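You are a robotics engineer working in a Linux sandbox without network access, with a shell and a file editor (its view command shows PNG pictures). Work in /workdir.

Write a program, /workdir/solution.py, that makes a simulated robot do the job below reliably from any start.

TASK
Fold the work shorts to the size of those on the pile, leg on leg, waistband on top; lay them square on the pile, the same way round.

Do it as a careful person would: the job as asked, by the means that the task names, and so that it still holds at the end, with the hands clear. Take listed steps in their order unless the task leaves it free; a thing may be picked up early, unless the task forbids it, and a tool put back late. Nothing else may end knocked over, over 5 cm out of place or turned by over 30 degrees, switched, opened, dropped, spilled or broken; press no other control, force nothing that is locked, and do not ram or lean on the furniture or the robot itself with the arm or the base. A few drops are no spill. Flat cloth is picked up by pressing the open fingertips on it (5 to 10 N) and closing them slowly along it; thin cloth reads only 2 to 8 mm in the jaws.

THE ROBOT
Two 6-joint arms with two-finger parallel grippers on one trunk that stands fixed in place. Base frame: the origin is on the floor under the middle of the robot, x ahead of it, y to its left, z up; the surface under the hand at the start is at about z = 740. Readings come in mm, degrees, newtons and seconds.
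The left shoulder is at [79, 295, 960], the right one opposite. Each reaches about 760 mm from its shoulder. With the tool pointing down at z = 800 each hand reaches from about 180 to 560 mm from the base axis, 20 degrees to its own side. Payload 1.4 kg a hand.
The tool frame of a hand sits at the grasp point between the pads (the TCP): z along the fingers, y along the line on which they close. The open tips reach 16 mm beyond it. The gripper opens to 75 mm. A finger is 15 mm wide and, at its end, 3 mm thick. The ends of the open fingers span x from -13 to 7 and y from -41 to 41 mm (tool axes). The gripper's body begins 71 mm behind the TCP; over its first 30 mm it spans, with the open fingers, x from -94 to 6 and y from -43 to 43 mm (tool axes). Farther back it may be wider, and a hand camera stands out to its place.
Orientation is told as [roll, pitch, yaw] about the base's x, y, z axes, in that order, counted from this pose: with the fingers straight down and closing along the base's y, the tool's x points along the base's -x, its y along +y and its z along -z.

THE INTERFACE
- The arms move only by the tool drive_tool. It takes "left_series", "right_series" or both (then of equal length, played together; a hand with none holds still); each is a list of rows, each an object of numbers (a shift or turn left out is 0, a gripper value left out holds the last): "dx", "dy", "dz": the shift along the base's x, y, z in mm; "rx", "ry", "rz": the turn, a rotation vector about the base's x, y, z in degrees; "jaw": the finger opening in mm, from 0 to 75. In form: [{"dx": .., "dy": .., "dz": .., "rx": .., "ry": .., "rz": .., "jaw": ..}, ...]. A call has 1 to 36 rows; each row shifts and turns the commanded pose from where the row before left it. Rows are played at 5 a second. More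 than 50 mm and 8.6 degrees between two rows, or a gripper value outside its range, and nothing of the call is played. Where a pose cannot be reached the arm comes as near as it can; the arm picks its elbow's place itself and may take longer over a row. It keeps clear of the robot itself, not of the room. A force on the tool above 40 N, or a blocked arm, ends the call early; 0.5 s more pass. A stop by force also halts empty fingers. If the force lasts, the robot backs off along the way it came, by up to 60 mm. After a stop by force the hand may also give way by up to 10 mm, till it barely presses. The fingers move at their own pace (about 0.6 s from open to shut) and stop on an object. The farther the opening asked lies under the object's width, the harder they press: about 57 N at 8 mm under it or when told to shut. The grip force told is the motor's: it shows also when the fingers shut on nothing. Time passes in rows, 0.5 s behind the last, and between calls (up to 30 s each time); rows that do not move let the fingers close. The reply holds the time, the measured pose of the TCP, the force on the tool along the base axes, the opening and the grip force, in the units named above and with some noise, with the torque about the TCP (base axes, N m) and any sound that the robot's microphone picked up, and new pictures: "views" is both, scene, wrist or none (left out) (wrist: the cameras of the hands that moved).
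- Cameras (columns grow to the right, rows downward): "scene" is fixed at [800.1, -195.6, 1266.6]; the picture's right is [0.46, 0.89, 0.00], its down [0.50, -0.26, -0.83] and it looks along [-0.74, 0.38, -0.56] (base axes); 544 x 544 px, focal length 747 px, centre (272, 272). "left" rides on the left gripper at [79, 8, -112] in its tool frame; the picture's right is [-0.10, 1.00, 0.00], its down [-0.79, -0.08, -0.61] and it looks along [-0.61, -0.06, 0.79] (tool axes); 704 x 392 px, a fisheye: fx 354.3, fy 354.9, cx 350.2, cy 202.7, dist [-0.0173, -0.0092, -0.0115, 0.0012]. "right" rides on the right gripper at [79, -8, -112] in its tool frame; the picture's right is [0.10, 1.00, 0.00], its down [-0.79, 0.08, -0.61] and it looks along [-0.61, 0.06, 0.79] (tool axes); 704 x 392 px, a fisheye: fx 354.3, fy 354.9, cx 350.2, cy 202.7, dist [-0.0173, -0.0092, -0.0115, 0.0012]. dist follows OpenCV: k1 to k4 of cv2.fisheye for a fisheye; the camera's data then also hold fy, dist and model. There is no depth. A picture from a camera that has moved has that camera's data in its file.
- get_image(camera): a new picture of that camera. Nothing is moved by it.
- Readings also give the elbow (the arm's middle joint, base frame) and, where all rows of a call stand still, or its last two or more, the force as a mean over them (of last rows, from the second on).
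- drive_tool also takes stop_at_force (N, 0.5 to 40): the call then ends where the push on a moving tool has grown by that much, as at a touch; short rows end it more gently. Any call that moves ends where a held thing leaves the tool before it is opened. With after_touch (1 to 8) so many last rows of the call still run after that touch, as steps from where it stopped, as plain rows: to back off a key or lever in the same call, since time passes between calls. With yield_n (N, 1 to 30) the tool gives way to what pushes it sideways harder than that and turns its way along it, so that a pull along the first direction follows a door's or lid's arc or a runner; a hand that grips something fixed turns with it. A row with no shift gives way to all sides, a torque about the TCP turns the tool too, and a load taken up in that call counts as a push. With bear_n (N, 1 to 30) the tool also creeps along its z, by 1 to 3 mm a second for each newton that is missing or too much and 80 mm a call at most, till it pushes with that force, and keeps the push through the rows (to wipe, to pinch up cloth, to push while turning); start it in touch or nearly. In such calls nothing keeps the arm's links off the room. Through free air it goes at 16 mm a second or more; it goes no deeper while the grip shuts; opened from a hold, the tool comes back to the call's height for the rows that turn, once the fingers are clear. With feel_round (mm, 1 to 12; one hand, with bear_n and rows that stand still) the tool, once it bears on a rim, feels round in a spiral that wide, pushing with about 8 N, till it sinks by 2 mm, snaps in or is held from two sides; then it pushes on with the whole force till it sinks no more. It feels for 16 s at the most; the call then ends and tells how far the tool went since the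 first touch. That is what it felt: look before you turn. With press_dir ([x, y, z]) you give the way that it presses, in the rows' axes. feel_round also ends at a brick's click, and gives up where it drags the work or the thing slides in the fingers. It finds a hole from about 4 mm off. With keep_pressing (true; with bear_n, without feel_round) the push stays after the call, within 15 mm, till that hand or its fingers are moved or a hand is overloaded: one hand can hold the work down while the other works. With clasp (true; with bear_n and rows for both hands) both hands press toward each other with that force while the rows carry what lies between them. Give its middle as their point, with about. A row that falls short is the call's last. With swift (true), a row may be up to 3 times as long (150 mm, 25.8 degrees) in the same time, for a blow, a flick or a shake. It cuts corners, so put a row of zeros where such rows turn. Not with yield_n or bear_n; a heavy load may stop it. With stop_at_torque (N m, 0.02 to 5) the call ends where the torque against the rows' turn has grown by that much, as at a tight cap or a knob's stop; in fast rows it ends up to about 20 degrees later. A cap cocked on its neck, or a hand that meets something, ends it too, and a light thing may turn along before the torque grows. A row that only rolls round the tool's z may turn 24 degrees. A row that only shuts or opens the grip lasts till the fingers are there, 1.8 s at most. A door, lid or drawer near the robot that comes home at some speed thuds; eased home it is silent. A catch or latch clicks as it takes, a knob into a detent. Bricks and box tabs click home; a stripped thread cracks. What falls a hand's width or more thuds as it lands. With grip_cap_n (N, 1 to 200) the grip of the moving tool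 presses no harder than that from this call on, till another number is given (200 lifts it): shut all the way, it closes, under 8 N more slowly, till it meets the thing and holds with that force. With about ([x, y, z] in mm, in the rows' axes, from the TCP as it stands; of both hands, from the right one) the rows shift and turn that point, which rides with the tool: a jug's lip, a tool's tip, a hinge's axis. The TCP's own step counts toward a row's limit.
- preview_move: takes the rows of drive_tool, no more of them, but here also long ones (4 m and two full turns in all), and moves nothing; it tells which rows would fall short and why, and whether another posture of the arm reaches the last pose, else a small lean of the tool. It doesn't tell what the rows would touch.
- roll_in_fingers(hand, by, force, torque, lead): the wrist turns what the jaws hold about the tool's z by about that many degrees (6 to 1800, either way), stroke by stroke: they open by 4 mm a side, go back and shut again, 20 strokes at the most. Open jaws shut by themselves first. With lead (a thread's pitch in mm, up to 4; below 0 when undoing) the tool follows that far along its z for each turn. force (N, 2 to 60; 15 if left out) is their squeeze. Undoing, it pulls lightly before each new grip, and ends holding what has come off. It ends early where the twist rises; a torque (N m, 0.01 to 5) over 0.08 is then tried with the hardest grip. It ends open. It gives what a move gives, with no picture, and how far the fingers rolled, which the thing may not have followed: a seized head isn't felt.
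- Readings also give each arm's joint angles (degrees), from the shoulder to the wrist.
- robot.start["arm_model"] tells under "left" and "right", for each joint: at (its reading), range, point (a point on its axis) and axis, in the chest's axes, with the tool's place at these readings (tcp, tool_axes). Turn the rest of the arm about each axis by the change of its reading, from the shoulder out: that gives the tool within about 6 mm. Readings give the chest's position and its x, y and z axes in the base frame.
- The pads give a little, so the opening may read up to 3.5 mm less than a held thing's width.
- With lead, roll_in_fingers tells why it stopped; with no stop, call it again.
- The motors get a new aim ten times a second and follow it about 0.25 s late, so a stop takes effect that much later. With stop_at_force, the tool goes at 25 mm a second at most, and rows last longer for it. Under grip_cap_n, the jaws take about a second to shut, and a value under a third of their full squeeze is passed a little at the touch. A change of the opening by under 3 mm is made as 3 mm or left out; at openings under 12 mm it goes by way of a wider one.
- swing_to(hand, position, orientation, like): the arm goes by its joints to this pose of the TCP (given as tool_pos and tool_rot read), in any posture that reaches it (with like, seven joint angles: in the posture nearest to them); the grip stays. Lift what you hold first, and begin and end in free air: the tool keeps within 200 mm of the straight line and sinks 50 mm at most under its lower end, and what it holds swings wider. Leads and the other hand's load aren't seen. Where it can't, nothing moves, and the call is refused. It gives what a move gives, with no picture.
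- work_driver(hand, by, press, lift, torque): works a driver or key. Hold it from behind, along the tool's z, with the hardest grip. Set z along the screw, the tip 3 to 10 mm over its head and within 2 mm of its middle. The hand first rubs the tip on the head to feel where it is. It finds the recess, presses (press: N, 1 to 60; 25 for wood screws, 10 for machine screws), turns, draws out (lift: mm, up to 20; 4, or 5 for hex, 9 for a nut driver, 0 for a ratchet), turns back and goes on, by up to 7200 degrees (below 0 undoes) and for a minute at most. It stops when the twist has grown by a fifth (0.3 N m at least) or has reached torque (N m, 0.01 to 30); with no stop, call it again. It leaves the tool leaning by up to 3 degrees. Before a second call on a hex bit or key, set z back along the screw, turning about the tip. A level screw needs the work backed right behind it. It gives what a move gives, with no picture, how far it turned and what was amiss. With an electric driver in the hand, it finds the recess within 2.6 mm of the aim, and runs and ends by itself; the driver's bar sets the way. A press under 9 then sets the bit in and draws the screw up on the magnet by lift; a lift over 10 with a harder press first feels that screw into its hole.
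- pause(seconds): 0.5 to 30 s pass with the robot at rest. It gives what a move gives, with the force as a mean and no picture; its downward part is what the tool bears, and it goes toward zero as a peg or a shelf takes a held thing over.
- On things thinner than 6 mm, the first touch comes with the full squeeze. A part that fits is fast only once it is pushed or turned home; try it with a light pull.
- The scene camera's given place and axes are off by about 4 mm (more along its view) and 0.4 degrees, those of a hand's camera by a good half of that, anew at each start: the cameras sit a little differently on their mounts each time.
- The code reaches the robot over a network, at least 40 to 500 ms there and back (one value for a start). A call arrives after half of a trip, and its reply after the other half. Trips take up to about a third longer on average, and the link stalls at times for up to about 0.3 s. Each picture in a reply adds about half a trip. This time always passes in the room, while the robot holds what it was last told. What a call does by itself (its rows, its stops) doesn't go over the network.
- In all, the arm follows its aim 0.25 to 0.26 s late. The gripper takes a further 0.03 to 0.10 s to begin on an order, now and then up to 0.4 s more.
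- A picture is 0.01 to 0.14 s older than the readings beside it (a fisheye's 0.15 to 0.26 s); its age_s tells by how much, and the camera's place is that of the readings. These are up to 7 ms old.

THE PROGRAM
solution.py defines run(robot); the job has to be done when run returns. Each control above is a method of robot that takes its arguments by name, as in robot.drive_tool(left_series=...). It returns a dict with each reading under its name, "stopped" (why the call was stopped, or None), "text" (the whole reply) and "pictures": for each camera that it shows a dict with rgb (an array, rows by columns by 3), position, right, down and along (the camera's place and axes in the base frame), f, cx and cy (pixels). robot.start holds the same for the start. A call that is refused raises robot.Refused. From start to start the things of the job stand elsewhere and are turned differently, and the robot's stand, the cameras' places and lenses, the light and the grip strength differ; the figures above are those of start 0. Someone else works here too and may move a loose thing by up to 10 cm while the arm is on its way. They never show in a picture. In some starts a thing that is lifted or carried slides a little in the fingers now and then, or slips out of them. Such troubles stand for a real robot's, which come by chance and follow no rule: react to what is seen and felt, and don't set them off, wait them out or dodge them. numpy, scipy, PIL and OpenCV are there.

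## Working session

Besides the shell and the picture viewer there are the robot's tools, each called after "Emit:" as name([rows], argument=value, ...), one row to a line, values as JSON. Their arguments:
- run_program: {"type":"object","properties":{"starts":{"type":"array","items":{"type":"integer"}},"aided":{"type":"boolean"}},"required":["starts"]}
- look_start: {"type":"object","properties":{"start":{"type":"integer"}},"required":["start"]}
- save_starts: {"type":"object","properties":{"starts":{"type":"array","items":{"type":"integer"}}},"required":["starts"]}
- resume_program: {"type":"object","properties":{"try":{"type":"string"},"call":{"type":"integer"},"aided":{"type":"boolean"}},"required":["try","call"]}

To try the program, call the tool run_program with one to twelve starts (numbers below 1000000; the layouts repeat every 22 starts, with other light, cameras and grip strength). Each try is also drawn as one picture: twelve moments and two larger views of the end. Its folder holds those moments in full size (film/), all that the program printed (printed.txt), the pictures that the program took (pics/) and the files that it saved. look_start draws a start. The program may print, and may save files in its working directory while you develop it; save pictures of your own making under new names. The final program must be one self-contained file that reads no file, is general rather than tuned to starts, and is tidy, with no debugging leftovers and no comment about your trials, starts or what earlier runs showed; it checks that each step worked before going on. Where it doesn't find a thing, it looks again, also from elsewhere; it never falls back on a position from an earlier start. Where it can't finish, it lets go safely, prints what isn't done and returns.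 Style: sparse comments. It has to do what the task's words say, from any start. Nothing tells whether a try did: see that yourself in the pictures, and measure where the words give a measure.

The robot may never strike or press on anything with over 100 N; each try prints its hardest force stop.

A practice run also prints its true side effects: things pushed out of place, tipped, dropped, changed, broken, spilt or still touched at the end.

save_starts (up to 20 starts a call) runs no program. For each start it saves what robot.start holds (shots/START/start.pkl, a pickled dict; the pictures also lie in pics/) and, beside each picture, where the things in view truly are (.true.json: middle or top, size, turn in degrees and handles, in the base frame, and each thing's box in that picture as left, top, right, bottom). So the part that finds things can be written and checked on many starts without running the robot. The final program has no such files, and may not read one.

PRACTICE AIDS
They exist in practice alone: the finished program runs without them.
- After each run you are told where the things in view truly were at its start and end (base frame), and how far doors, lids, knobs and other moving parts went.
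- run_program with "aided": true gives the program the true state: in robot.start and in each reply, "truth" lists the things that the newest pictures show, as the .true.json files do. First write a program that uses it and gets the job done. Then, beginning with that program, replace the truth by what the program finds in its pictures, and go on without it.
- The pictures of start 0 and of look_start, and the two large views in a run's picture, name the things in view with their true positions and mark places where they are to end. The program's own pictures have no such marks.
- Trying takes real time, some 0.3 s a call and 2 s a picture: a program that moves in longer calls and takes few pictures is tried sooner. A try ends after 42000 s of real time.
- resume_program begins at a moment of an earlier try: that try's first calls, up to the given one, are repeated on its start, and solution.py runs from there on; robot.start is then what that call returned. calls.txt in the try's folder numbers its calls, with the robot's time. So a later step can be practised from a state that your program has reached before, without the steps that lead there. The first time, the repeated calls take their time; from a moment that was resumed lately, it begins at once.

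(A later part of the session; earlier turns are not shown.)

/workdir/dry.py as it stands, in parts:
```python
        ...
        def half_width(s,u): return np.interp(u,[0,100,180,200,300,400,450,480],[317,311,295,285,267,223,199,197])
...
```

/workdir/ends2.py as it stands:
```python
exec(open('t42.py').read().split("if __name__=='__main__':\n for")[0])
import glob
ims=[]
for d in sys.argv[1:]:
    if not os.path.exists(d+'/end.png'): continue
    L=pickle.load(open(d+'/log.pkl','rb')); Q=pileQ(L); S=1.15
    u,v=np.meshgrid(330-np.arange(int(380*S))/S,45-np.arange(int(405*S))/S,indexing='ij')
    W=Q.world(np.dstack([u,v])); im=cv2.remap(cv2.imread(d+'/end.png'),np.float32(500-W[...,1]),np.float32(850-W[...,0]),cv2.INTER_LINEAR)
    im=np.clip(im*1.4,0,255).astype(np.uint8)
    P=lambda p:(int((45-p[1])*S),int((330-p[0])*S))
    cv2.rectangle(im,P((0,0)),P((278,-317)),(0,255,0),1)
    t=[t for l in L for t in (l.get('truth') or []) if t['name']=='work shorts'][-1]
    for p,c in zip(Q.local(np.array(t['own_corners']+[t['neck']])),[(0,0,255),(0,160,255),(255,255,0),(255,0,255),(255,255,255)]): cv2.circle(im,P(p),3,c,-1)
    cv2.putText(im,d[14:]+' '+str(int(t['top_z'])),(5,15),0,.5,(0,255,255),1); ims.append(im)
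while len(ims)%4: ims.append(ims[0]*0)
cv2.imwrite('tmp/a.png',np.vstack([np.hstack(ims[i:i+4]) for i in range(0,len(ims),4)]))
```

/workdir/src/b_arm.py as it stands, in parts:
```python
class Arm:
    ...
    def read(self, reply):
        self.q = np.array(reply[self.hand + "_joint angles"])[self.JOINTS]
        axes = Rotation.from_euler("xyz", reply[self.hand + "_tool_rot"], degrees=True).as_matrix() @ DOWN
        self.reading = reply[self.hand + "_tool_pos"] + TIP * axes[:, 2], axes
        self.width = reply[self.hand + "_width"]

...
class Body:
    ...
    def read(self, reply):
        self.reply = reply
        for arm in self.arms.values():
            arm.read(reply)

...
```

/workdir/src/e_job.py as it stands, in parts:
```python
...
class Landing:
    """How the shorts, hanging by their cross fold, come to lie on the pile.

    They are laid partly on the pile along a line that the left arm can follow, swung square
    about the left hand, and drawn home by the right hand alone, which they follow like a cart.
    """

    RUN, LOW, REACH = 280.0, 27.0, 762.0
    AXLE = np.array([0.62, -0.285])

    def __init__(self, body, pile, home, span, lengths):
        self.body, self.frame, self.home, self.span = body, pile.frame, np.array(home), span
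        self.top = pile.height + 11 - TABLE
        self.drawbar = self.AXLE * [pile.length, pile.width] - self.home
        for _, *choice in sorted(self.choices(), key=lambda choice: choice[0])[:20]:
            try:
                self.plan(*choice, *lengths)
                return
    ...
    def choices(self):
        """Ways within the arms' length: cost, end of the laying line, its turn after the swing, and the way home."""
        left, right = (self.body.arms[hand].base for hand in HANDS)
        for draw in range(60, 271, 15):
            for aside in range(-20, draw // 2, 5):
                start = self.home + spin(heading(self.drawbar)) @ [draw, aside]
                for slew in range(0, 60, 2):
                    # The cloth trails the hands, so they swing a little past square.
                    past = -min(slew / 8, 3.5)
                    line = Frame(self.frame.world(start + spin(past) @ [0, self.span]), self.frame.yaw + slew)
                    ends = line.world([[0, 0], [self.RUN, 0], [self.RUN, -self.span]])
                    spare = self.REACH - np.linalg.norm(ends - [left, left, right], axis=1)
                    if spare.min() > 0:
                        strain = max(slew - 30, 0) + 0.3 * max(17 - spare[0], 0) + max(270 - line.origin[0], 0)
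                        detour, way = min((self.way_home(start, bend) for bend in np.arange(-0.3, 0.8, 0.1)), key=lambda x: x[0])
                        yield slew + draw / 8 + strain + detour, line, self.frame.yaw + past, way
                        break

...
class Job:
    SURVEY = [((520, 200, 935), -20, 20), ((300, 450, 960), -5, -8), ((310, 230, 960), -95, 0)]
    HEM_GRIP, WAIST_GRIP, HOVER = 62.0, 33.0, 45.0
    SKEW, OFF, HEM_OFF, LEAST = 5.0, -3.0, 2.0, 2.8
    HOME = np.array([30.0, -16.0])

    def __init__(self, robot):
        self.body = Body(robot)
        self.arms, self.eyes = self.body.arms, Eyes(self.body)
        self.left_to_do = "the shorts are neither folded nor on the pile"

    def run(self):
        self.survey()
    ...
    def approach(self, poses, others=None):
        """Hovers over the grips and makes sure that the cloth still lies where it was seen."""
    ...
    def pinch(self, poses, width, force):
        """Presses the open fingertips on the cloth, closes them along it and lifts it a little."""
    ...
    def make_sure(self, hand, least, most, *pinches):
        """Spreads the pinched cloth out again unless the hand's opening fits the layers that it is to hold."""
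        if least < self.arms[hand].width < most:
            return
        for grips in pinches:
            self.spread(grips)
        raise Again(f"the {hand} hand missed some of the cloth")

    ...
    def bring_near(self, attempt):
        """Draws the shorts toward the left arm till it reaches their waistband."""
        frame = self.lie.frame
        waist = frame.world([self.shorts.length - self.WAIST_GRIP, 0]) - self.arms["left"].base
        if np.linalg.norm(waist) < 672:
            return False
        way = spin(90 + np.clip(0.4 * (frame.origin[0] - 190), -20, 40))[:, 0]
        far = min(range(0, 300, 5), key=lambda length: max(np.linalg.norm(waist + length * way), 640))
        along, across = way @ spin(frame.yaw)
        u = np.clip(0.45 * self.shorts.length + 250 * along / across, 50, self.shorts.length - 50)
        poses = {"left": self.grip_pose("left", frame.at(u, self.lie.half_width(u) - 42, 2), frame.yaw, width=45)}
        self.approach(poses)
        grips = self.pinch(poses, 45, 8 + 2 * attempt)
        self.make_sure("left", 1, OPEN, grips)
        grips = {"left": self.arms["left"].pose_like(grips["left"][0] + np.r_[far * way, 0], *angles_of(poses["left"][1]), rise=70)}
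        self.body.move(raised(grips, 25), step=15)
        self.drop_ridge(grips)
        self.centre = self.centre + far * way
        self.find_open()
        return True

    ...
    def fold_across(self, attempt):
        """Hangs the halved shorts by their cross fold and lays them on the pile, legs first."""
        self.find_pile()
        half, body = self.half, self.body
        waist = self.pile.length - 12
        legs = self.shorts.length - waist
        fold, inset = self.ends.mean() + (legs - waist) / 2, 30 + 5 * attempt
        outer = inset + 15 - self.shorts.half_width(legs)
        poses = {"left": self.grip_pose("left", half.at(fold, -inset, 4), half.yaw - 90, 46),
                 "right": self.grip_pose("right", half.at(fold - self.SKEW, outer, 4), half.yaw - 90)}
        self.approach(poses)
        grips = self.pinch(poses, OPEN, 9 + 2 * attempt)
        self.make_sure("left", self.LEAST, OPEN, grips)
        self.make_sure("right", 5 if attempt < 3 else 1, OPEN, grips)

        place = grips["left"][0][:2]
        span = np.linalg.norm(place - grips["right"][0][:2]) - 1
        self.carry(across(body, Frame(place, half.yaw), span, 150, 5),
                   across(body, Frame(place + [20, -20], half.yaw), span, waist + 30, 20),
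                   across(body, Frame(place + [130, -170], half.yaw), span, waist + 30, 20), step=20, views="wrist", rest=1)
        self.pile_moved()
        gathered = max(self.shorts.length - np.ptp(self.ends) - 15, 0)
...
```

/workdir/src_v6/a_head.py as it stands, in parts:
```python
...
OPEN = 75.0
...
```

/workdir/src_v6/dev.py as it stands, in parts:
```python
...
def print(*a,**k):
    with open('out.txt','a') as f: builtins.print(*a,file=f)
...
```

```bash
cd /workdir && cp -r src src_v7 && python3 - <<'E'
import re
p='src/e_job.py'; s=open(p).read()
s=s.replace("HOME = np.array([30.0, -16.0])","HOME = np.array([32.0, -20.0])\n    NEAR = (60, 50, 10)")
s=s.replace("waist = self.pile.length - 12","waist = self.pile.length - 16")
s=s.replace('self.make_sure("right", 5 if attempt < 3 else 1, OPEN, grips)','self.make_sure("right", 4.6 if attempt < 3 else 1, OPEN, grips)')
s=s.replace("for draw in range(60, 271, 15):","for draw in range(self.DRAW, 271, 15):").replace("    AXLE = np.array([0.62, -0.285])","    AXLE = np.array([0.62, -0.285])\n    DRAW = 60")
s=s.replace("""self.lie.half_width(u) - 42, 2), frame.yaw, width=45)}
        self.approach(poses)
        grips = self.pinch(poses, 45, 8 + 2 * attempt)
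        self.make_sure("left", 1, OPEN, grips)""","""self.lie.half_width(u) - self.NEAR[1], 2), frame.yaw)}
        self.approach(poses)
        grips = self.pinch(poses, self.NEAR[0], self.NEAR[2] + 2 * attempt)
        self.make_sure("left", 2.8 if attempt < 2 else 1, OPEN, grips)""")
open(p,'w').write(s)
p='exp.py'; s=open(p).read()
s=s.replace("VAR={}","VAR={k:{'NEAR':(75,56,9)} for k in (243,251,253,259,260,275)}",1)
open(p,'w').write(s)
E
sh mk.sh; python3 dry.py 1 9 11 17 18; python3 -c "
for k in (221,229,231,237,238,273,243,251,253,259,260,275): print(k,k%22)"
```

```text
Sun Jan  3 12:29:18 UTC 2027
START 1 [240. -70.] (464, -594, -81) [ 441. -334.] 30.0 [104. 148.] [73. 44.]
START 9 [240. -70.] (437, -601, -93) [ 470. -324.] 46.0 [105. 166.] [84. 33.]
START 11 [190. -70.] (457, -582, -79) [ 413. -352.] 26.0 [ 88. 122.] [62. 36.]
START 17 [240.  30.] (410, -508, -93) [ 367. -345.] 32.0 [38. 46.] [19. 23.]
START 18 [190. -70.] (374, -576, -91) [ 352. -378.] 32.0 [63. 84.] [44. 25.]
221 1
229 9
231 11
237 17
238 18
273 9
243 1
251 9
253 11
259 17
260 18
275 11
```

Emit:
run_program(starts=[221,229,231,237,238,273,243,251,253,259,260,275], aided=true)

```text
start 221: the program ran to its end; ended at 252 s after 85 calls; force stops 0; side effects: none; picture: runs/030_start221/film.png
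truly, at the start (base frame, mm): work shorts middle [478.0, -70.0, 743.0], its own corners (two of the hem, then the upper outer ends) [[240.0, 247.0, 747.0], [240.0, -387.0, 746.0], [720.0, -268.0, 747.0], [719.0, 125.0, 751.0]], the middle of its top edge [720.0, -70.0, 742.0], 100% lying open
truly, at the end (base frame, mm): work shorts middle [443.0, -578.0, 782.0], its own corners (two of the hem, then the upper outer ends) [[567.0, -721.0, 774.0], [551.0, -730.0, 771.0], [595.0, -609.0, 791.0], [581.0, -604.0, 774.0]], the middle of its top edge [558.0, -428.0, 784.0], 30% lying open

start 229: the program ran to its end; ended at 288 s after 83 calls; force stops 0; side effects: none; picture: runs/030_start229/film.png
truly, at the start (base frame, mm): work shorts middle [478.0, -70.0, 743.0], its own corners (two of the hem, then the upper outer ends) [[240.0, 247.0, 747.0], [240.0, -387.0, 746.0], [720.0, -268.0, 747.0], [719.0, 125.0, 751.0]], the middle of its top edge [720.0, -70.0, 742.0], 100% lying open; folded work shorts middle [437.0, -601.0, 764.0], turned -93.0 degrees; folded work shorts middle [443.0, -596.0, 748.0], turned -96.0 degrees
truly, at the end (base frame, mm): work shorts middle [430.0, -589.0, 783.0], its own corners (two of the hem, then the upper outer ends) [[507.0, -754.0, 777.0], [485.0, -756.0, 773.0], [568.0, -662.0, 796.0], [574.0, -645.0, 775.0]], the middle of its top edge [588.0, -476.0, 790.0], 30% lying open

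start 231: the program ran to its end; ended at 257 s after 83 calls; force stops 0; side effects: none; picture: runs/030_start231/film.png
truly, at the start (base frame, mm): work shorts middle [428.0, -70.0, 743.0], its own corners (two of the hem, then the upper outer ends) [[190.0, 247.0, 747.0], [190.0, -387.0, 746.0], [670.0, -268.0, 747.0], [669.0, 125.0, 751.0]], the middle of its top edge [670.0, -70.0, 742.0], 100% lying open; folded work shorts middle [457.0, -582.0, 764.0], turned -79.0 degrees; folded work shorts middle [462.0, -575.0, 748.0], turned -82.0 degrees
truly, at the end (base frame, mm): work shorts middle [441.0, -579.0, 781.0], its own corners (two of the hem, then the upper outer ends) [[563.0, -724.0, 779.0], [536.0, -730.0, 771.0], [598.0, -598.0, 797.0], [591.0, -597.0, 776.0]], the middle of its top edge [558.0, -415.0, 780.0], 31% lying open

start 237: the program ran to its end; ended at 244 s after 83 calls; force stops 0; side effects: none; picture: runs/030_start237/film.png
truly, at the start (base frame, mm): work shorts middle [478.0, 30.0, 743.0], its own corners (two of the hem, then the upper outer ends) [[240.0, 347.0, 747.0], [240.0, -287.0, 746.0], [720.0, -168.0, 747.0], [719.0, 225.0, 751.0]], the middle of its top edge [720.0, 30.0, 742.0], 100% lying open
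truly, at the end (base frame, mm): work shorts middle [404.0, -489.0, 781.0], its own corners (two of the hem, then the upper outer ends) [[483.0, -661.0, 767.0], [459.0, -665.0, 772.0], [547.0, -541.0, 794.0], [549.0, -548.0, 778.0]], the middle of its top edge [553.0, -365.0, 778.0], 31% lying open; folded work shorts middle [410.0, -508.0, 764.0], turned -92.0 degrees; folded work shorts middle [416.0, -502.0, 748.0], turned -95.0 degrees

start 238: the program ran to its end; ended at 291 s after 96 calls; force stops 0; side effects: none; picture: runs/030_start238/film.png
truly, at the start (base frame, mm): work shorts middle [428.0, -70.0, 743.0], its own corners (two of the hem, then the upper outer ends) [[190.0, 247.0, 747.0], [190.0, -387.0, 746.0], [670.0, -268.0, 747.0], [669.0, 125.0, 751.0]], the middle of its top edge [670.0, -70.0, 742.0], 100% lying open
truly, at the end (base frame, mm): work shorts middle [362.0, -556.0, 781.0], its own corners (two of the hem, then the upper outer ends) [[446.0, -729.0, 788.0], [433.0, -722.0, 767.0], [503.0, -611.0, 798.0], [505.0, -607.0, 777.0]], the middle of its top edge [507.0, -423.0, 779.0], 30% lying open; folded work shorts middle [374.0, -577.0, 764.0], turned -91.0 degrees; folded work shorts middle [379.0, -571.0, 748.0], turned -94.0 degrees

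start 273: the program ran to its end; ended at 241 s after 83 calls; force stops 0; side effects: none; picture: runs/030_start273/film.png
truly, at the start (base frame, mm): work shorts middle [478.0, -70.0, 743.0], its own corners (two of the hem, then the upper outer ends) [[240.0, 247.0, 747.0], [240.0, -387.0, 746.0], [720.0, -268.0, 747.0], [719.0, 125.0, 751.0]], the middle of its top edge [720.0, -70.0, 742.0], 100% lying open
truly, at the end (base frame, mm): work shorts middle [434.0, -597.0, 782.0], its own corners (two of the hem, then the upper outer ends) [[499.0, -770.0, 772.0], [483.0, -756.0, 772.0], [566.0, -676.0, 791.0], [565.0, -670.0, 773.0]], the middle of its top edge [588.0, -483.0, 779.0], 29% lying open

start 243: the program ran to its end; ended at 356 s after 128 calls; force stops 0; side effects: none; picture: runs/030_start243/film.png
truly, at the start (base frame, mm): work shorts middle [478.0, -70.0, 743.0], its own corners (two of the hem, then the upper outer ends) [[240.0, 247.0, 747.0], [240.0, -387.0, 746.0], [720.0, -268.0, 747.0], [719.0, 125.0, 751.0]], the middle of its top edge [720.0, -70.0, 742.0], 100% lying open; folded work shorts middle [464.0, -594.0, 764.0], turned -81.0 degrees; folded work shorts middle [469.0, -587.0, 748.0], turned -84.0 degrees
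truly, at the end (base frame, mm): work shorts middle [449.0, -590.0, 783.0], its own corners (two of the hem, then the upper outer ends) [[550.0, -741.0, 783.0], [532.0, -733.0, 773.0], [599.0, -627.0, 798.0], [594.0, -608.0, 773.0]], the middle of its top edge [579.0, -442.0, 779.0], 30% lying open

start 251: the program ran to its end; ended at 242 s after 82 calls; force stops 0; side effects: none; picture: runs/030_start251/film.png
truly, at the start (base frame, mm): work shorts middle [478.0, -70.0, 743.0], its own corners (two of the hem, then the upper outer ends) [[240.0, 247.0, 747.0], [240.0, -387.0, 746.0], [720.0, -268.0, 747.0], [719.0, 125.0, 751.0]], the middle of its top edge [720.0, -70.0, 742.0], 100% lying open; folded work shorts middle [437.0, -601.0, 764.0], turned -93.0 degrees; folded work shorts middle [443.0, -596.0, 748.0], turned -96.0 degrees
truly, at the end (base frame, mm): work shorts middle [440.0, -594.0, 782.0], its own corners (two of the hem, then the upper outer ends) [[503.0, -761.0, 756.0], [477.0, -752.0, 773.0], [579.0, -669.0, 787.0], [570.0, -673.0, 772.0]], the middle of its top edge [601.0, -489.0, 781.0], 30% lying open

start 253: the program ran to its end; ended at 259 s after 83 calls; force stops 0; side effects: none; picture: runs/030_start253/film.png
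truly, at the start (base frame, mm): work shorts middle [428.0, -70.0, 743.0], its own corners (two of the hem, then the upper outer ends) [[190.0, 247.0, 747.0], [190.0, -387.0, 746.0], [670.0, -268.0, 747.0], [669.0, 125.0, 751.0]], the middle of its top edge [670.0, -70.0, 742.0], 100% lying open; folded work shorts middle [457.0, -582.0, 764.0], turned -79.0 degrees; folded work shorts middle [462.0, -575.0, 748.0], turned -82.0 degrees
truly, at the end (base frame, mm): work shorts middle [440.0, -581.0, 783.0], its own corners (two of the hem, then the upper outer ends) [[570.0, -720.0, 777.0], [540.0, -730.0, 772.0], [587.0, -611.0, 798.0], [580.0, -607.0, 775.0]], the middle of its top edge [552.0, -426.0, 780.0], 30% lying open

start 259: the program ran to its end; ended at 80 s after 30 calls; force stops 0; side effects: none; picture: runs/030_start259/film.png
truly, at the start (base frame, mm): work shorts middle [478.0, 30.0, 743.0], its own corners (two of the hem, then the upper outer ends) [[240.0, 347.0, 747.0], [240.0, -287.0, 746.0], [720.0, -168.0, 747.0], [719.0, 225.0, 751.0]], the middle of its top edge [720.0, 30.0, 742.0], 100% lying open; folded work shorts middle [411.0, -508.0, 764.0], turned -92.0 degrees; folded work shorts middle [416.0, -502.0, 748.0], turned -95.0 degrees
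truly, at the end (base frame, mm): work shorts middle [444.0, 109.0, 744.0], its own corners (two of the hem, then the upper outer ends) [[237.0, 402.0, 742.0], [204.0, -169.0, 743.0], [665.0, -90.0, 745.0], [673.0, 295.0, 750.0]], the middle of its top edge [685.0, 103.0, 742.0], 91% lying open

start 260: the program ran to its end; ended at 386 s after 117 calls; force stops 0; side effects: none; picture: runs/030_start260/film.png
truly, at the start (base frame, mm): work shorts middle [428.0, -70.0, 743.0], its own corners (two of the hem, then the upper outer ends) [[190.0, 247.0, 747.0], [190.0, -387.0, 746.0], [670.0, -268.0, 747.0], [669.0, 125.0, 751.0]], the middle of its top edge [670.0, -70.0, 742.0], 100% lying open; folded work shorts middle [374.0, -576.0, 764.0], turned -91.0 degrees; folded work shorts middle [380.0, -570.0, 748.0], turned -94.0 degrees
truly, at the end (base frame, mm): work shorts middle [376.0, -550.0, 783.0], its own corners (two of the hem, then the upper outer ends) [[484.0, -667.0, 772.0], [454.0, -712.0, 772.0], [504.0, -657.0, 781.0], [511.0, -614.0, 774.0]], the middle of its top edge [535.0, -468.0, 789.0], 31% lying open; folded work shorts middle [374.0, -577.0, 764.0], turned -91.0 degrees; folded work shorts middle [379.0, -570.0, 748.0], turned -94.0 degrees

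start 275: the program ran to its end; ended at 260 s after 85 calls; force stops 0; side effects: none; picture: runs/030_start275/film.png
truly, at the start (base frame, mm): work shorts middle [428.0, -70.0, 743.0], its own corners (two of the hem, then the upper outer ends) [[190.0, 247.0, 747.0], [190.0, -387.0, 746.0], [670.0, -268.0, 747.0], [669.0, 125.0, 751.0]], the middle of its top edge [670.0, -70.0, 742.0], 100% lying open; folded work shorts middle [457.0, -582.0, 764.0], turned -79.0 degrees; folded work shorts middle [462.0, -575.0, 748.0], turned -82.0 degrees
truly, at the end (base frame, mm): work shorts middle [442.0, -564.0, 782.0], its own corners (two of the hem, then the upper outer ends) [[559.0, -711.0, 777.0], [537.0, -720.0, 773.0], [593.0, -599.0, 790.0], [588.0, -577.0, 774.0]], the middle of its top edge [559.0, -410.0, 788.0], 30% lying open
```

```bash
cd /workdir && for d in runs/030_*; do echo "== $d $(cat $d/printed.txt | tr '\n' ' ' | cut -c1-300)"; grep -hE "^(OPEN|GRIP|Once|Not|HALF|OUT)" $d/out.txt | cut -c1-190; grep -h REL $d/out.txt | tail -1 | cut -c1-150; done
```

```text
== runs/030_start221 
OPEN [239.1 -70.1] -0.2 len 479 crotch 184.9 gap [ 0.3 55.6] wall -836.0 ([[0, 317], [2, -317], [482, -196], [479, 197], [481, 2]], 758.0)
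GRIP {'left': ([363.0, 185.0, 741.0], [-0.0, -0.0, 0.0], 4.0)}
OPEN [198.2  58.1] -1.8 len 468 crotch 174.1 gap [ 2.2 72.6] wall -836.0 ([[18, 326], [15, -331], [469, -196], [468, 197], [469, 2]], 762.0)
GRIP {'right': ([395.0, 50.0, 743.0], [-2.0, -0.0, 0.0], 4.9)}
OPEN [195.7  56.9] -1.8 len 467 crotch 0.4 gap [0. 0.] wall -836.0 ([[5, 284], [1, -287], [458, -189], [450, 193], [470, 4]], 776.0)
GRIP {'right': ([258.0, 59.0, 743.0], [-2.0, -6.0, 0.0], 3.6)}
GRIP {'left': ([642.0, 37.0, 746.0], [-2.0, 42.0, 0.0], 8.2)}
HALF [163.4 135.7] 21.9 1.0 [  0.8 478.8] ([[9, -308], [8, -321], [481, -185], [466, -184], [467, -1]], 762.0)
GRIP {'left': ([379.0, 187.0, 746.0], [-68.0, 46.0, 0.0], 7.8), 'right': ([455.0, -6.0, 743.0], [-68.0, -0.0, 0.0], 9.1)}
OUT [ 8.4 -5.5  1.8 -6.7] [ 436. -339.] 30.0 [102. 149.] [71. 45.] [  32.  -260.8]
REL [[221, -300], [204, -306], [266, -193], [253, -186], [258, -9]] 811.0 C [[15, -17], [7, -290], [221, -300], [258, -9]] [464.0, -594.0, 764.0] -81.
== runs/030_start229 
OPEN [240. -70.] -0.0 len 478 crotch 184.0 gap [ 0.4 54.8] wall -832.0 ([[0, 317], [0, -317], [480, -198], [479, 195], [480, 0]], 758.0)
GRIP {'left': ([361.0, 187.0, 740.0], [-0.0, -0.0, 0.0], 4.0)}
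OPEN [200.7  47.8] -0.2 len 468 crotch 171.3 gap [ 4.5 73.8] wall -832.0 ([[9, 320], [13, -330], [468, -198], [467, 196], [469, 0]], 762.0)
GRIP {'right': ([397.0, 51.0, 742.0], [-0.0, -0.0, 0.0], 4.3)}
OPEN [198.2  52. ] -0.8 len 469 crotch 3.7 gap [0. 0.] wall -832.0 ([[-1, 283], [-3, -281], [459, -192], [453, 193], [472, 2]], 778.0)
GRIP {'right': ([260.0, 55.0, 743.0], [-1.0, -6.0, 0.0], 5.0)}
GRIP {'left': ([643.0, 40.0, 743.0], [-1.0, 39.0, 0.0], 7.2)}
HALF [160.7 146.2] 19.9 1.0 [  0.6 479.6] ([[0, -311], [9, -316], [479, -183], [473, -180], [468, 4]], 768.0)
GRIP {'left': ([376.0, 190.0, 745.0], [-70.0, 46.0, 0.0], 6.8), 'right': ([445.0, -4.0, 743.0], [-70.0, -0.0, 0.0], 6.8)}
OUT [ 1.6  7.   0.6 -0.8] [ 469. -326.] 46.0 [105. 166.] [84. 33.] [  32.  -258.1]
REL [[217, -306], [195, -309], [273, -211], [278, -194], [283, -24]] 824.0 C [[-2, -281], [217, -306], [283, -24], [36, -17]] [437.0, -602.0, 764.0] -
== runs/030_start231 
OPEN [188.  -68.1] 0.0 len 481 crotch 186.0 gap [-0.9 54.6] wall -828.0 ([[2, 315], [2, -319], [482, -200], [481, 193], [482, -2]], 758.0)
GRIP {'left': ([404.0, 166.0, 740.0], [0.0, -0.0, 0.0], 3.2)}
OPEN [190.6  41.1] -0.5 len 470 crotch 167.4 gap [ 0.7 49.9] wall -828.0 ([[4, 308], [4, -318], [467, -195], [467, 197], [471, 0]], 763.0)
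GRIP {'right': ([388.0, 38.0, 744.0], [-0.0, -0.0, 0.0], 3.8)}
OPEN [190.2  51.1] -1.0 len 468 crotch -0.3 gap [0. 0.] wall -828.0 ([[0, 283], [0, -283], [455, -195], [459, 186], [471, -7]], 776.0)
GRIP {'right': ([251.0, 53.0, 743.0], [-1.0, -6.0, -0.0], 6.1)}
GRIP {'left': ([636.0, 38.0, 743.0], [-1.0, 36.0, 0.0], 7.0)}
HALF [159.4 128.4] 22.3 0.99 [  1.8 484.2] ([[-2, -299], [13, -317], [485, -183], [472, -183], [473, 3]], 767.0)
GRIP {'left': ([380.0, 184.0, 745.0], [-68.0, 46.0, 0.0], 6.1), 'right': ([450.0, -11.0, 744.0], [-68.0, -0.0, 0.0], 8.0)}
OUT [6.8 2.9 1.6 6.5] [ 413. -353.] 26.0 [ 88. 122.] [61. 37.] [  32. -259.]
REL [[216, -318], [188, -318], [274, -201], [268, -198], [270, -13]] 807.0 C [[12, -24], [15, -311], [216, -318], [270, -13]] [457.0, -582.0, 764.0] -
== runs/030_start237 
OPEN [240.  29.] -0.0 len 477 crotch 184.0 gap [ 0.3 55.3] wall -732.0 ([[0, 318], [0, -316], [480, -197], [479, 196], [480, 1]], 758.0)
GRIP {'left': ([365.0, 284.0, 740.0], [-0.0, -0.0, 0.0], 3.6)}
OPEN [220.5  99.1] -0.2 len 465 crotch 173.5 gap [ 0.1 73.6] wall -732.0 ([[22, 328], [12, -331], [468, -197], [465, 197], [467, 2]], 768.0)
GRIP {'right': ([420.0, 104.0, 748.0], [-0.0, 18.0, 0.0], 3.8)}
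OPEN [218.7  98.9] -0.5 len 464 crotch 1.4 gap [0. 0.] wall -732.0 ([[4, 287], [-3, -283], [458, -189], [451, 195], [468, 4]], 777.0)
GRIP {'right': ([279.0, 106.0, 747.0], [-0.0, -0.0, 0.0], 6.2)}
GRIP {'left': ([667.0, 87.0, 748.0], [-0.0, 45.0, 0.0], 5.0)}
HALF [161.7 136.2] 21.9 0.98 [  1.5 477.2] ([[0, -309], [10, -312], [479, -179], [476, -185], [466, -2]], 770.0)
GRIP {'left': ([378.0, 185.0, 747.0], [-68.0, 46.0, 0.0], 6.2), 'right': ([451.0, -2.0, 744.0], [-68.0, -0.0, 0.0], 6.5)}
OUT [ 0.1  5.   0.2 -8.6] [ 366. -352.] 32.0 [38. 46.] [19. 23.] [  32. -256.]
REL [[217, -308], [193, -313], [277, -186], [279, -193], [277, -10]] 800.0 C [[4, -276], [217, -308], [277, -9], [29, -6]] [410.0, -508.0, 764.0] -92.
== runs/030_start238 
OPEN [189.9 -69. ] -0.0 len 479 crotch 184.1 gap [-0.6 54.8] wall -830.0 ([[0, 316], [0, -318], [480, -199], [479, 194], [480, -1]], 758.0)
GRIP {'left': ([401.0, 166.0, 739.0], [-0.0, -0.0, 0.0], 3.4)}
OPEN [187.8  42. ] -1.7 len 470 crotch 170.4 gap [ 3.5 54.8] wall -830.0 ([[-3, 304], [4, -317], [467, -195], [468, 198], [471, 1]], 759.0)
GRIP {'right': ([382.0, 38.0, 743.0], [-2.0, -0.0, 0.0], 4.4)}
OPEN [185.2  52.1] -2.3 len 469 crotch 2.7 gap [0. 0.] wall -830.0 ([[-2, 286], [0, -284], [455, -194], [460, 189], [472, -4]], 775.0)
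GRIP {'right': ([247.0, 54.0, 744.0], [-2.0, -9.0, 0.0], 7.8)}
Once more: the right hand missed some of the cloth.
OPEN [164.8  55.8] -3.0 len 490 crotch 15.1 gap [0. 0.] wall -830.0 ([[-11, 250], [-10, -247], [478, -194], [475, 194], [494, -1]], 774.0)
GRIP {'right': ([225.0, 54.0, 747.0], [-3.0, -12.0, 0.0], 6.8)}
GRIP {'left': ([608.0, 30.0, 743.0], [-3.0, 30.0, 0.0], 4.4)}
HALF [182.  148.2] 21.8 0.97 [  1.8 477.6] ([[3, -315], [4, -312], [476, -186], [475, -177], [466, 4]], 769.0)
GRIP {'left': ([395.0, 200.0, 745.0], [-68.0, 46.0, 0.0], 6.2), 'right': ([473.0, 8.0, 744.0], [-68.0, -0.0, 0.0], 8.6)}
OUT [ 2.4 -2.5  2.7 -2. ] [ 352. -379.] 32.0 [63. 84.] [44. 25.] [  32.  -258.6]
REL [[214, -309], [201, -302], [269, -190], [271, -186], [269, -2]] 815.0 C [[6, -275], [214, -309], [269, -2], [29, -6]] [374.0, -577.0, 764.0] -91.0
== runs/030_start243 
OPEN [240. -70.] -0.0 len 475 crotch 182.0 gap [-0.2 54.6] wall -828.0 ([[0, 317], [0, -317], [480, -198], [479, 195], [480, 0]], 758.0)
GRIP {'left': ([360.0, 177.0, 740.0], [-0.0, -0.0, 0.0], 4.2)}
OPEN [196.5  57. ] -1.2 len 466 crotch 173.5 gap [ 1.1 72.6] wall -828.0 ([[29, 322], [15, -330], [470, -197], [468, 197], [470, 2]], 775.0)
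GRIP {'right': ([390.0, 53.0, 742.0], [-1.0, -0.0, 0.0], 4.5)}
OPEN [190.4  58.9] -1.5 len 469 crotch -6.4 gap [0. 0.] wall -828.0 ([[11, 289], [3, -286], [463, -192], [458, 191], [475, 3]], 774.0)
GRIP {'right': ([253.0, 61.0, 743.0], [-1.0, -6.0, 0.0], 8.4)}
Once more: the right hand missed some of the cloth.
OPEN [162.5  61.5] -1.7 len 497 crotch 21.4 gap [0. 0.] wall -828.0 ([[8, 255], [3, -241], [489, -195], [486, 192], [504, 3]], 774.0)
GRIP {'right': ([226.0, 62.0, 746.0], [-2.0, -12.0, 0.0], 3.8)}
GRIP {'left': ([604.0, 46.0, 744.0], [-2.0, 33.0, 0.0], 3.8)}
Once more: the left hand missed some of the cloth.
OPEN [168.   50.2] -0.0 len 496 crotch 8.0 gap [0. 0.] wall -828.0 ([[9, 237], [-1, -231], [486, -178], [482, 177], [501, 5]], 782.0)
GRIP {'right': ([229.0, 53.0, 746.0], [-0.0, -12.0, 0.0], 4.9)}
GRIP {'left': ([607.0, 44.0, 744.0], [-0.0, 33.0, 0.0], 4.2)}
HALF [173.5 171.3] 20.7 0.97 [ -1.  470.3] ([[5, -310], [6, -301], [474, -185], [468, -168], [462, 2]], 772.0)
GRIP {'left': ([388.0, 221.0, 741.0], [-69.0, 46.0, 0.0], 3.5), 'right': ([460.0, 26.0, 747.0], [-69.0, -0.0, 0.0], 7.7)}
OUT [8.8 0.7 2.5 7.8] [ 421. -357.] 30.0 [ 84. 125.] [67. 25.] [  32.  -257.1]
REL [[201, -317], [184, -306], [267, -212], [265, -192], [276, -26]] 811.0 C [[20, -24], [0, -282], [201, -317], [276, -26]] [464.0, -594.0, 764.0] -8
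== runs/030_start251 
OPEN [239.9 -70. ] -0.0 len 478 crotch 184.1 gap [ 0. 54.] wall -830.0 ([[0, 317], [0, -317], [480, -198], [479, 195], [480, 0]], 758.0)
GRIP {'left': ([359.0, 183.0, 740.0], [-0.0, -0.0, 0.0], 4.3)}
OPEN [194.6  64.2] -2.2 len 468 crotch 173.6 gap [ 1.  71.5] wall -830.0 ([[29, 322], [16, -331], [468, -196], [466, 196], [469, 2]], 776.0)
GRIP {'right': ([387.0, 59.0, 741.0], [-2.0, -0.0, 0.0], 6.2)}
OPEN [192.3  65.3] -2.1 len 463 crotch 3.8 gap [3.9 4.2] wall -830.0 ([[13, 295], [2, -290], [453, -189], [450, 189], [467, 1]], 779.0)
GRIP {'right': ([254.0, 70.0, 743.0], [-2.0, -9.0, 0.0], 3.5)}
GRIP {'left': ([635.0, 40.0, 744.0], [-2.0, 36.0, 0.0], 5.5)}
HALF [158.9 132.9] 21.7 1.0 [  0.1 480.6] ([[1, -306], [14, -322], [484, -175], [469, -190], [472, -4]], 765.0)
GRIP {'left': ([376.0, 183.0, 747.0], [-68.0, 46.0, 0.0], 8.2), 'right': ([446.0, -12.0, 742.0], [-68.0, -0.0, 0.0], 7.8)}
OUT [-0.3 16.4  0.6 -5.5] [ 470. -246.] 36.0 [ 99. 248.] [109. -25.] [  32.  -260.8]
REL [[213, -314], [187, -307], [284, -218], [276, -223], [297, -38]] 807.0 C [[3, -276], [220, -314], [296, -37], [51, -9]] [437.0, -601.0, 764.0] -93
== runs/030_start253 
OPEN [188. -70.] -0.0 len 481 crotch 186.0 gap [ 0.  55.6] wall -834.0 ([[2, 317], [2, -317], [482, -198], [481, 195], [482, 0]], 758.0)
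GRIP {'left': ([404.0, 160.0, 740.0], [-0.0, -0.0, 0.0], 4.0)}
OPEN [188.9  53.9] -2.1 len 467 crotch 163.4 gap [-1.  47.7] wall -834.0 ([[10, 310], [5, -318], [467, -193], [465, 200], [469, 4]], 772.0)
GRIP {'right': ([386.0, 48.0, 743.0], [-2.0, -0.0, 0.0], 4.2)}
OPEN [187.4  63. ] -2.6 len 467 crotch 2.5 gap [0. 0.] wall -834.0 ([[2, 286], [1, -284], [455, -192], [457, 191], [471, -2]], 776.0)
GRIP {'right': ([246.0, 65.0, 744.0], [-3.0, -9.0, 0.0], 6.3)}
GRIP {'left': ([635.0, 37.0, 743.0], [-3.0, 36.0, 0.0], 7.8)}
HALF [160.7 126.6] 21.7 0.95 [  2.3 486.3] ([[-2, -294], [14, -314], [485, -180], [474, -180], [472, 7]], 769.0)
GRIP {'left': ([380.0, 179.0, 746.0], [-68.0, 46.0, 0.0], 6.8), 'right': ([453.0, -11.0, 743.0], [-68.0, -0.0, 0.0], 7.2)}
OUT [ 9.3 -6.   1.3  6.9] [ 412. -358.] 26.0 [ 89. 121.] [62. 36.] [  32.  -255.9]
REL [[224, -315], [192, -319], [261, -211], [255, -206], [262, -23]] 821.0 C [[21, -30], [0, -294], [224, -315], [262, -23]] [457.0, -582.0, 764.0] -7
== runs/030_start259 
OPEN [239.9  31. ] -0.0 len 478 crotch 182.1 gap [ 0.7 54.8] wall -732.0 ([[0, 316], [0, -318], [480, -199], [479, 194], [480, -1]], 758.0)
GRIP {'left': ([365.0, 284.0, 740.0], [-0.0, -0.0, 0.0], 3.8)}
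OPEN [218.4 113.1] -1.5 len 465 crotch 169.8 gap [ 0.7 68.6] wall -732.0 ([[36, 317], [13, -332], [467, -197], [464, 196], [467, 1]], 781.0)
GRIP {'right': ([413.0, 114.0, 748.0], [-1.0, 18.0, 0.0], 6.9)}
Not done: the shorts are neither folded nor on the pile (the right hand cannot reach [413. 114. 818.]).
== runs/030_start260 
OPEN [190. -72.] 0.0 len 480 crotch 184.0 gap [ 1. 56.] wall -836.0 ([[0, 319], [0, -315], [480, -196], [479, 197], [480, 2]], 758.0)
GRIP {'left': ([401.0, 157.0, 738.0], [0.0, -0.0, 0.0], 4.1)}
OPEN [184.2  49.2] -2.5 len 470 crotch 172.1 gap [ 0.5 54.6] wall -836.0 ([[4, 312], [4, -319], [469, -196], [469, 198], [471, 2]], 765.0)
GRIP {'right': ([378.0, 43.0, 743.0], [-2.0, -0.0, 0.0], 3.5)}
OPEN [181.   56.1] -2.9 len 468 crotch -1.2 gap [0. 0.] wall -836.0 ([[-1, 282], [0, -278], [453, -189], [455, 189], [471, 0]], 780.0)
GRIP {'right': ([241.0, 55.0, 745.0], [-3.0, -9.0, 0.0], 3.7)}
GRIP {'left': ([630.0, 30.0, 746.0], [-3.0, 36.0, 0.0], 6.9)}
HALF [161.6 140.4] 22.2 1.0 [  4.5 469.6] ([[47, -290], [-3, -313], [469, -198], [453, -177], [466, -12]], 775.0)
GRIP {'left': ([373.0, 198.0, 739.0], [-68.0, 46.0, 0.0], 5.3), 'right': ([443.0, -2.0, 744.0], [-68.0, -0.0, 0.0], 4.4)}
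Once more: the right hand missed some of the cloth.
HALF [163.5 134.8] 24.9 0.87 [  1.6 446.7] ([[50, -290], [1, -318], [441, -205], [431, -183], [443, -16]], 775.0)
GRIP {'left': ([359.0, 194.0, 738.0], [-65.0, 46.0, 0.0], 5.8), 'right': ([442.0, 5.0, 743.0], [-65.0, -0.0, 0.0], 4.1)}
Once more: the right hand missed some of the cloth.
HALF [161.  131.4] 26.5 0.82 [  0.4 440.5] ([[56, -286], [4, -321], [433, -217], [427, -191], [440, -27]], 774.0)
GRIP {'left': ([358.0, 193.0, 738.0], [-64.0, 46.0, 0.0], 6.2), 'right': ([443.0, 13.0, 742.0], [-64.0, -0.0, 0.0], 4.8)}
OUT [ -1.7  18.6   9.5 -13.7] [ 362. -384.] 34.0 [62. 85.] [43. 26.] [  42.  -251.3]
REL [[251, -246], [221, -292], [270, -236], [277, -193], [298, -46]] 815.0 C [[13, -285], [221, -292], [300, -35], [36, -4]] [374.0, -577.0, 764.0] -9
== runs/030_start273 
OPEN [239.2 -71.9] -0.2 len 480 crotch 184.8 gap [ 0.7 55.3] wall -836.0 ([[0, 319], [2, -315], [482, -194], [479, 199], [481, 4]], 758.0)
GRIP {'left': ([362.0, 185.0, 741.0], [-0.0, -0.0, 0.0], 3.4)}
OPEN [201.   46.9] -0.2 len 467 crotch 167.0 gap [ 6.1 71.1] wall -836.0 ([[8, 325], [9, -324], [466, -194], [465, 199], [468, 3]], 760.0)
GRIP {'right': ([395.0, 43.0, 741.0], [-0.0, -0.0, 0.0], 4.3)}
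OPEN [197.3  53. ] -0.9 len 467 crotch 0.7 gap [0. 0.] wall -836.0 ([[2, 295], [1, -283], [453, -187], [453, 191], [470, 2]], 778.0)
GRIP {'right': ([258.0, 54.0, 743.0], [-1.0, -6.0, 0.0], 3.4)}
GRIP {'left': ([645.0, 41.0, 742.0], [-1.0, 39.0, 0.0], 6.9)}
HALF [161.5 131.5] 21.7 1.0 [  4.3 481.1] ([[-4, -300], [12, -314], [480, -183], [477, -184], [472, 5]], 768.0)
GRIP {'left': ([376.0, 181.0, 746.0], [-68.0, 46.0, 0.0], 8.7), 'right': ([451.0, -14.0, 742.0], [-68.0, -0.0, 0.0], 7.1)}
OUT [2.3 4.4 0.4 4. ] [ 469. -248.] 36.0 [ 99. 248.] [108. -25.] [  32.  -262.3]
REL [[210, -324], [193, -310], [272, -226], [270, -220], [284, -32]] 808.0 C [[-1, -276], [210, -324], [284, -32], [40, -14]] [437.0, -601.0, 764.0] -
== runs/030_start275 
OPEN [187.6 -68. ] -0.2 len 478 crotch 182.3 gap [-0.4 54.8] wall -828.0 ([[1, 315], [4, -319], [483, -198], [481, 195], [482, 0]], 758.0)
GRIP {'left': ([403.0, 158.0, 740.0], [-0.0, -0.0, 0.0], 4.0)}
OPEN [183.2  48.1] -2.1 len 468 crotch 171.0 gap [ 0.5 51.2] wall -828.0 ([[1, 313], [6, -321], [468, -198], [472, 196], [472, 1]], 757.0)
GRIP {'right': ([376.0, 39.0, 745.0], [-2.0, -0.0, 0.0], 3.6)}
OPEN [181.3  61. ] -2.8 len 469 crotch 28.5 gap [-1.8  6.6] wall -828.0 ([[0, 293], [3, -291], [459, -197], [465, 188], [476, -6]], 770.0)
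GRIP {'right': ([242.0, 62.0, 746.0], [-3.0, -12.0, 0.0], 4.8)}
GRIP {'left': ([626.0, 33.0, 744.0], [-3.0, 36.0, 0.0], 7.6)}
HALF [158.7 133.3] 21.6 0.96 [  4.1 474.2] ([[1, -302], [39, -313], [480, -190], [473, -170], [468, 4]], 785.0)
GRIP {'left': ([371.0, 185.0, 742.0], [-68.0, 46.0, 0.0], 6.8), 'right': ([451.0, -6.0, 744.0], [-68.0, -0.0, 0.0], 7.2)}
OUT [ 4.5 -2.8  1.3 -3.2] [ 413. -353.] 26.0 [ 92. 119.] [55. 48.] [  32. -257.]
REL [[215, -304], [191, -309], [269, -201], [269, -178], [272, -9]] 814.0 C [[15, -15], [-3, -272], [215, -304], [272, -9]] [457.0, -582.0, 764.0] -79
```

```bash
cd /workdir && python3 ends2.py runs/030_start{221,229,231,237,238,273,243,251,253,260,275}
```

```text
(no output)
```

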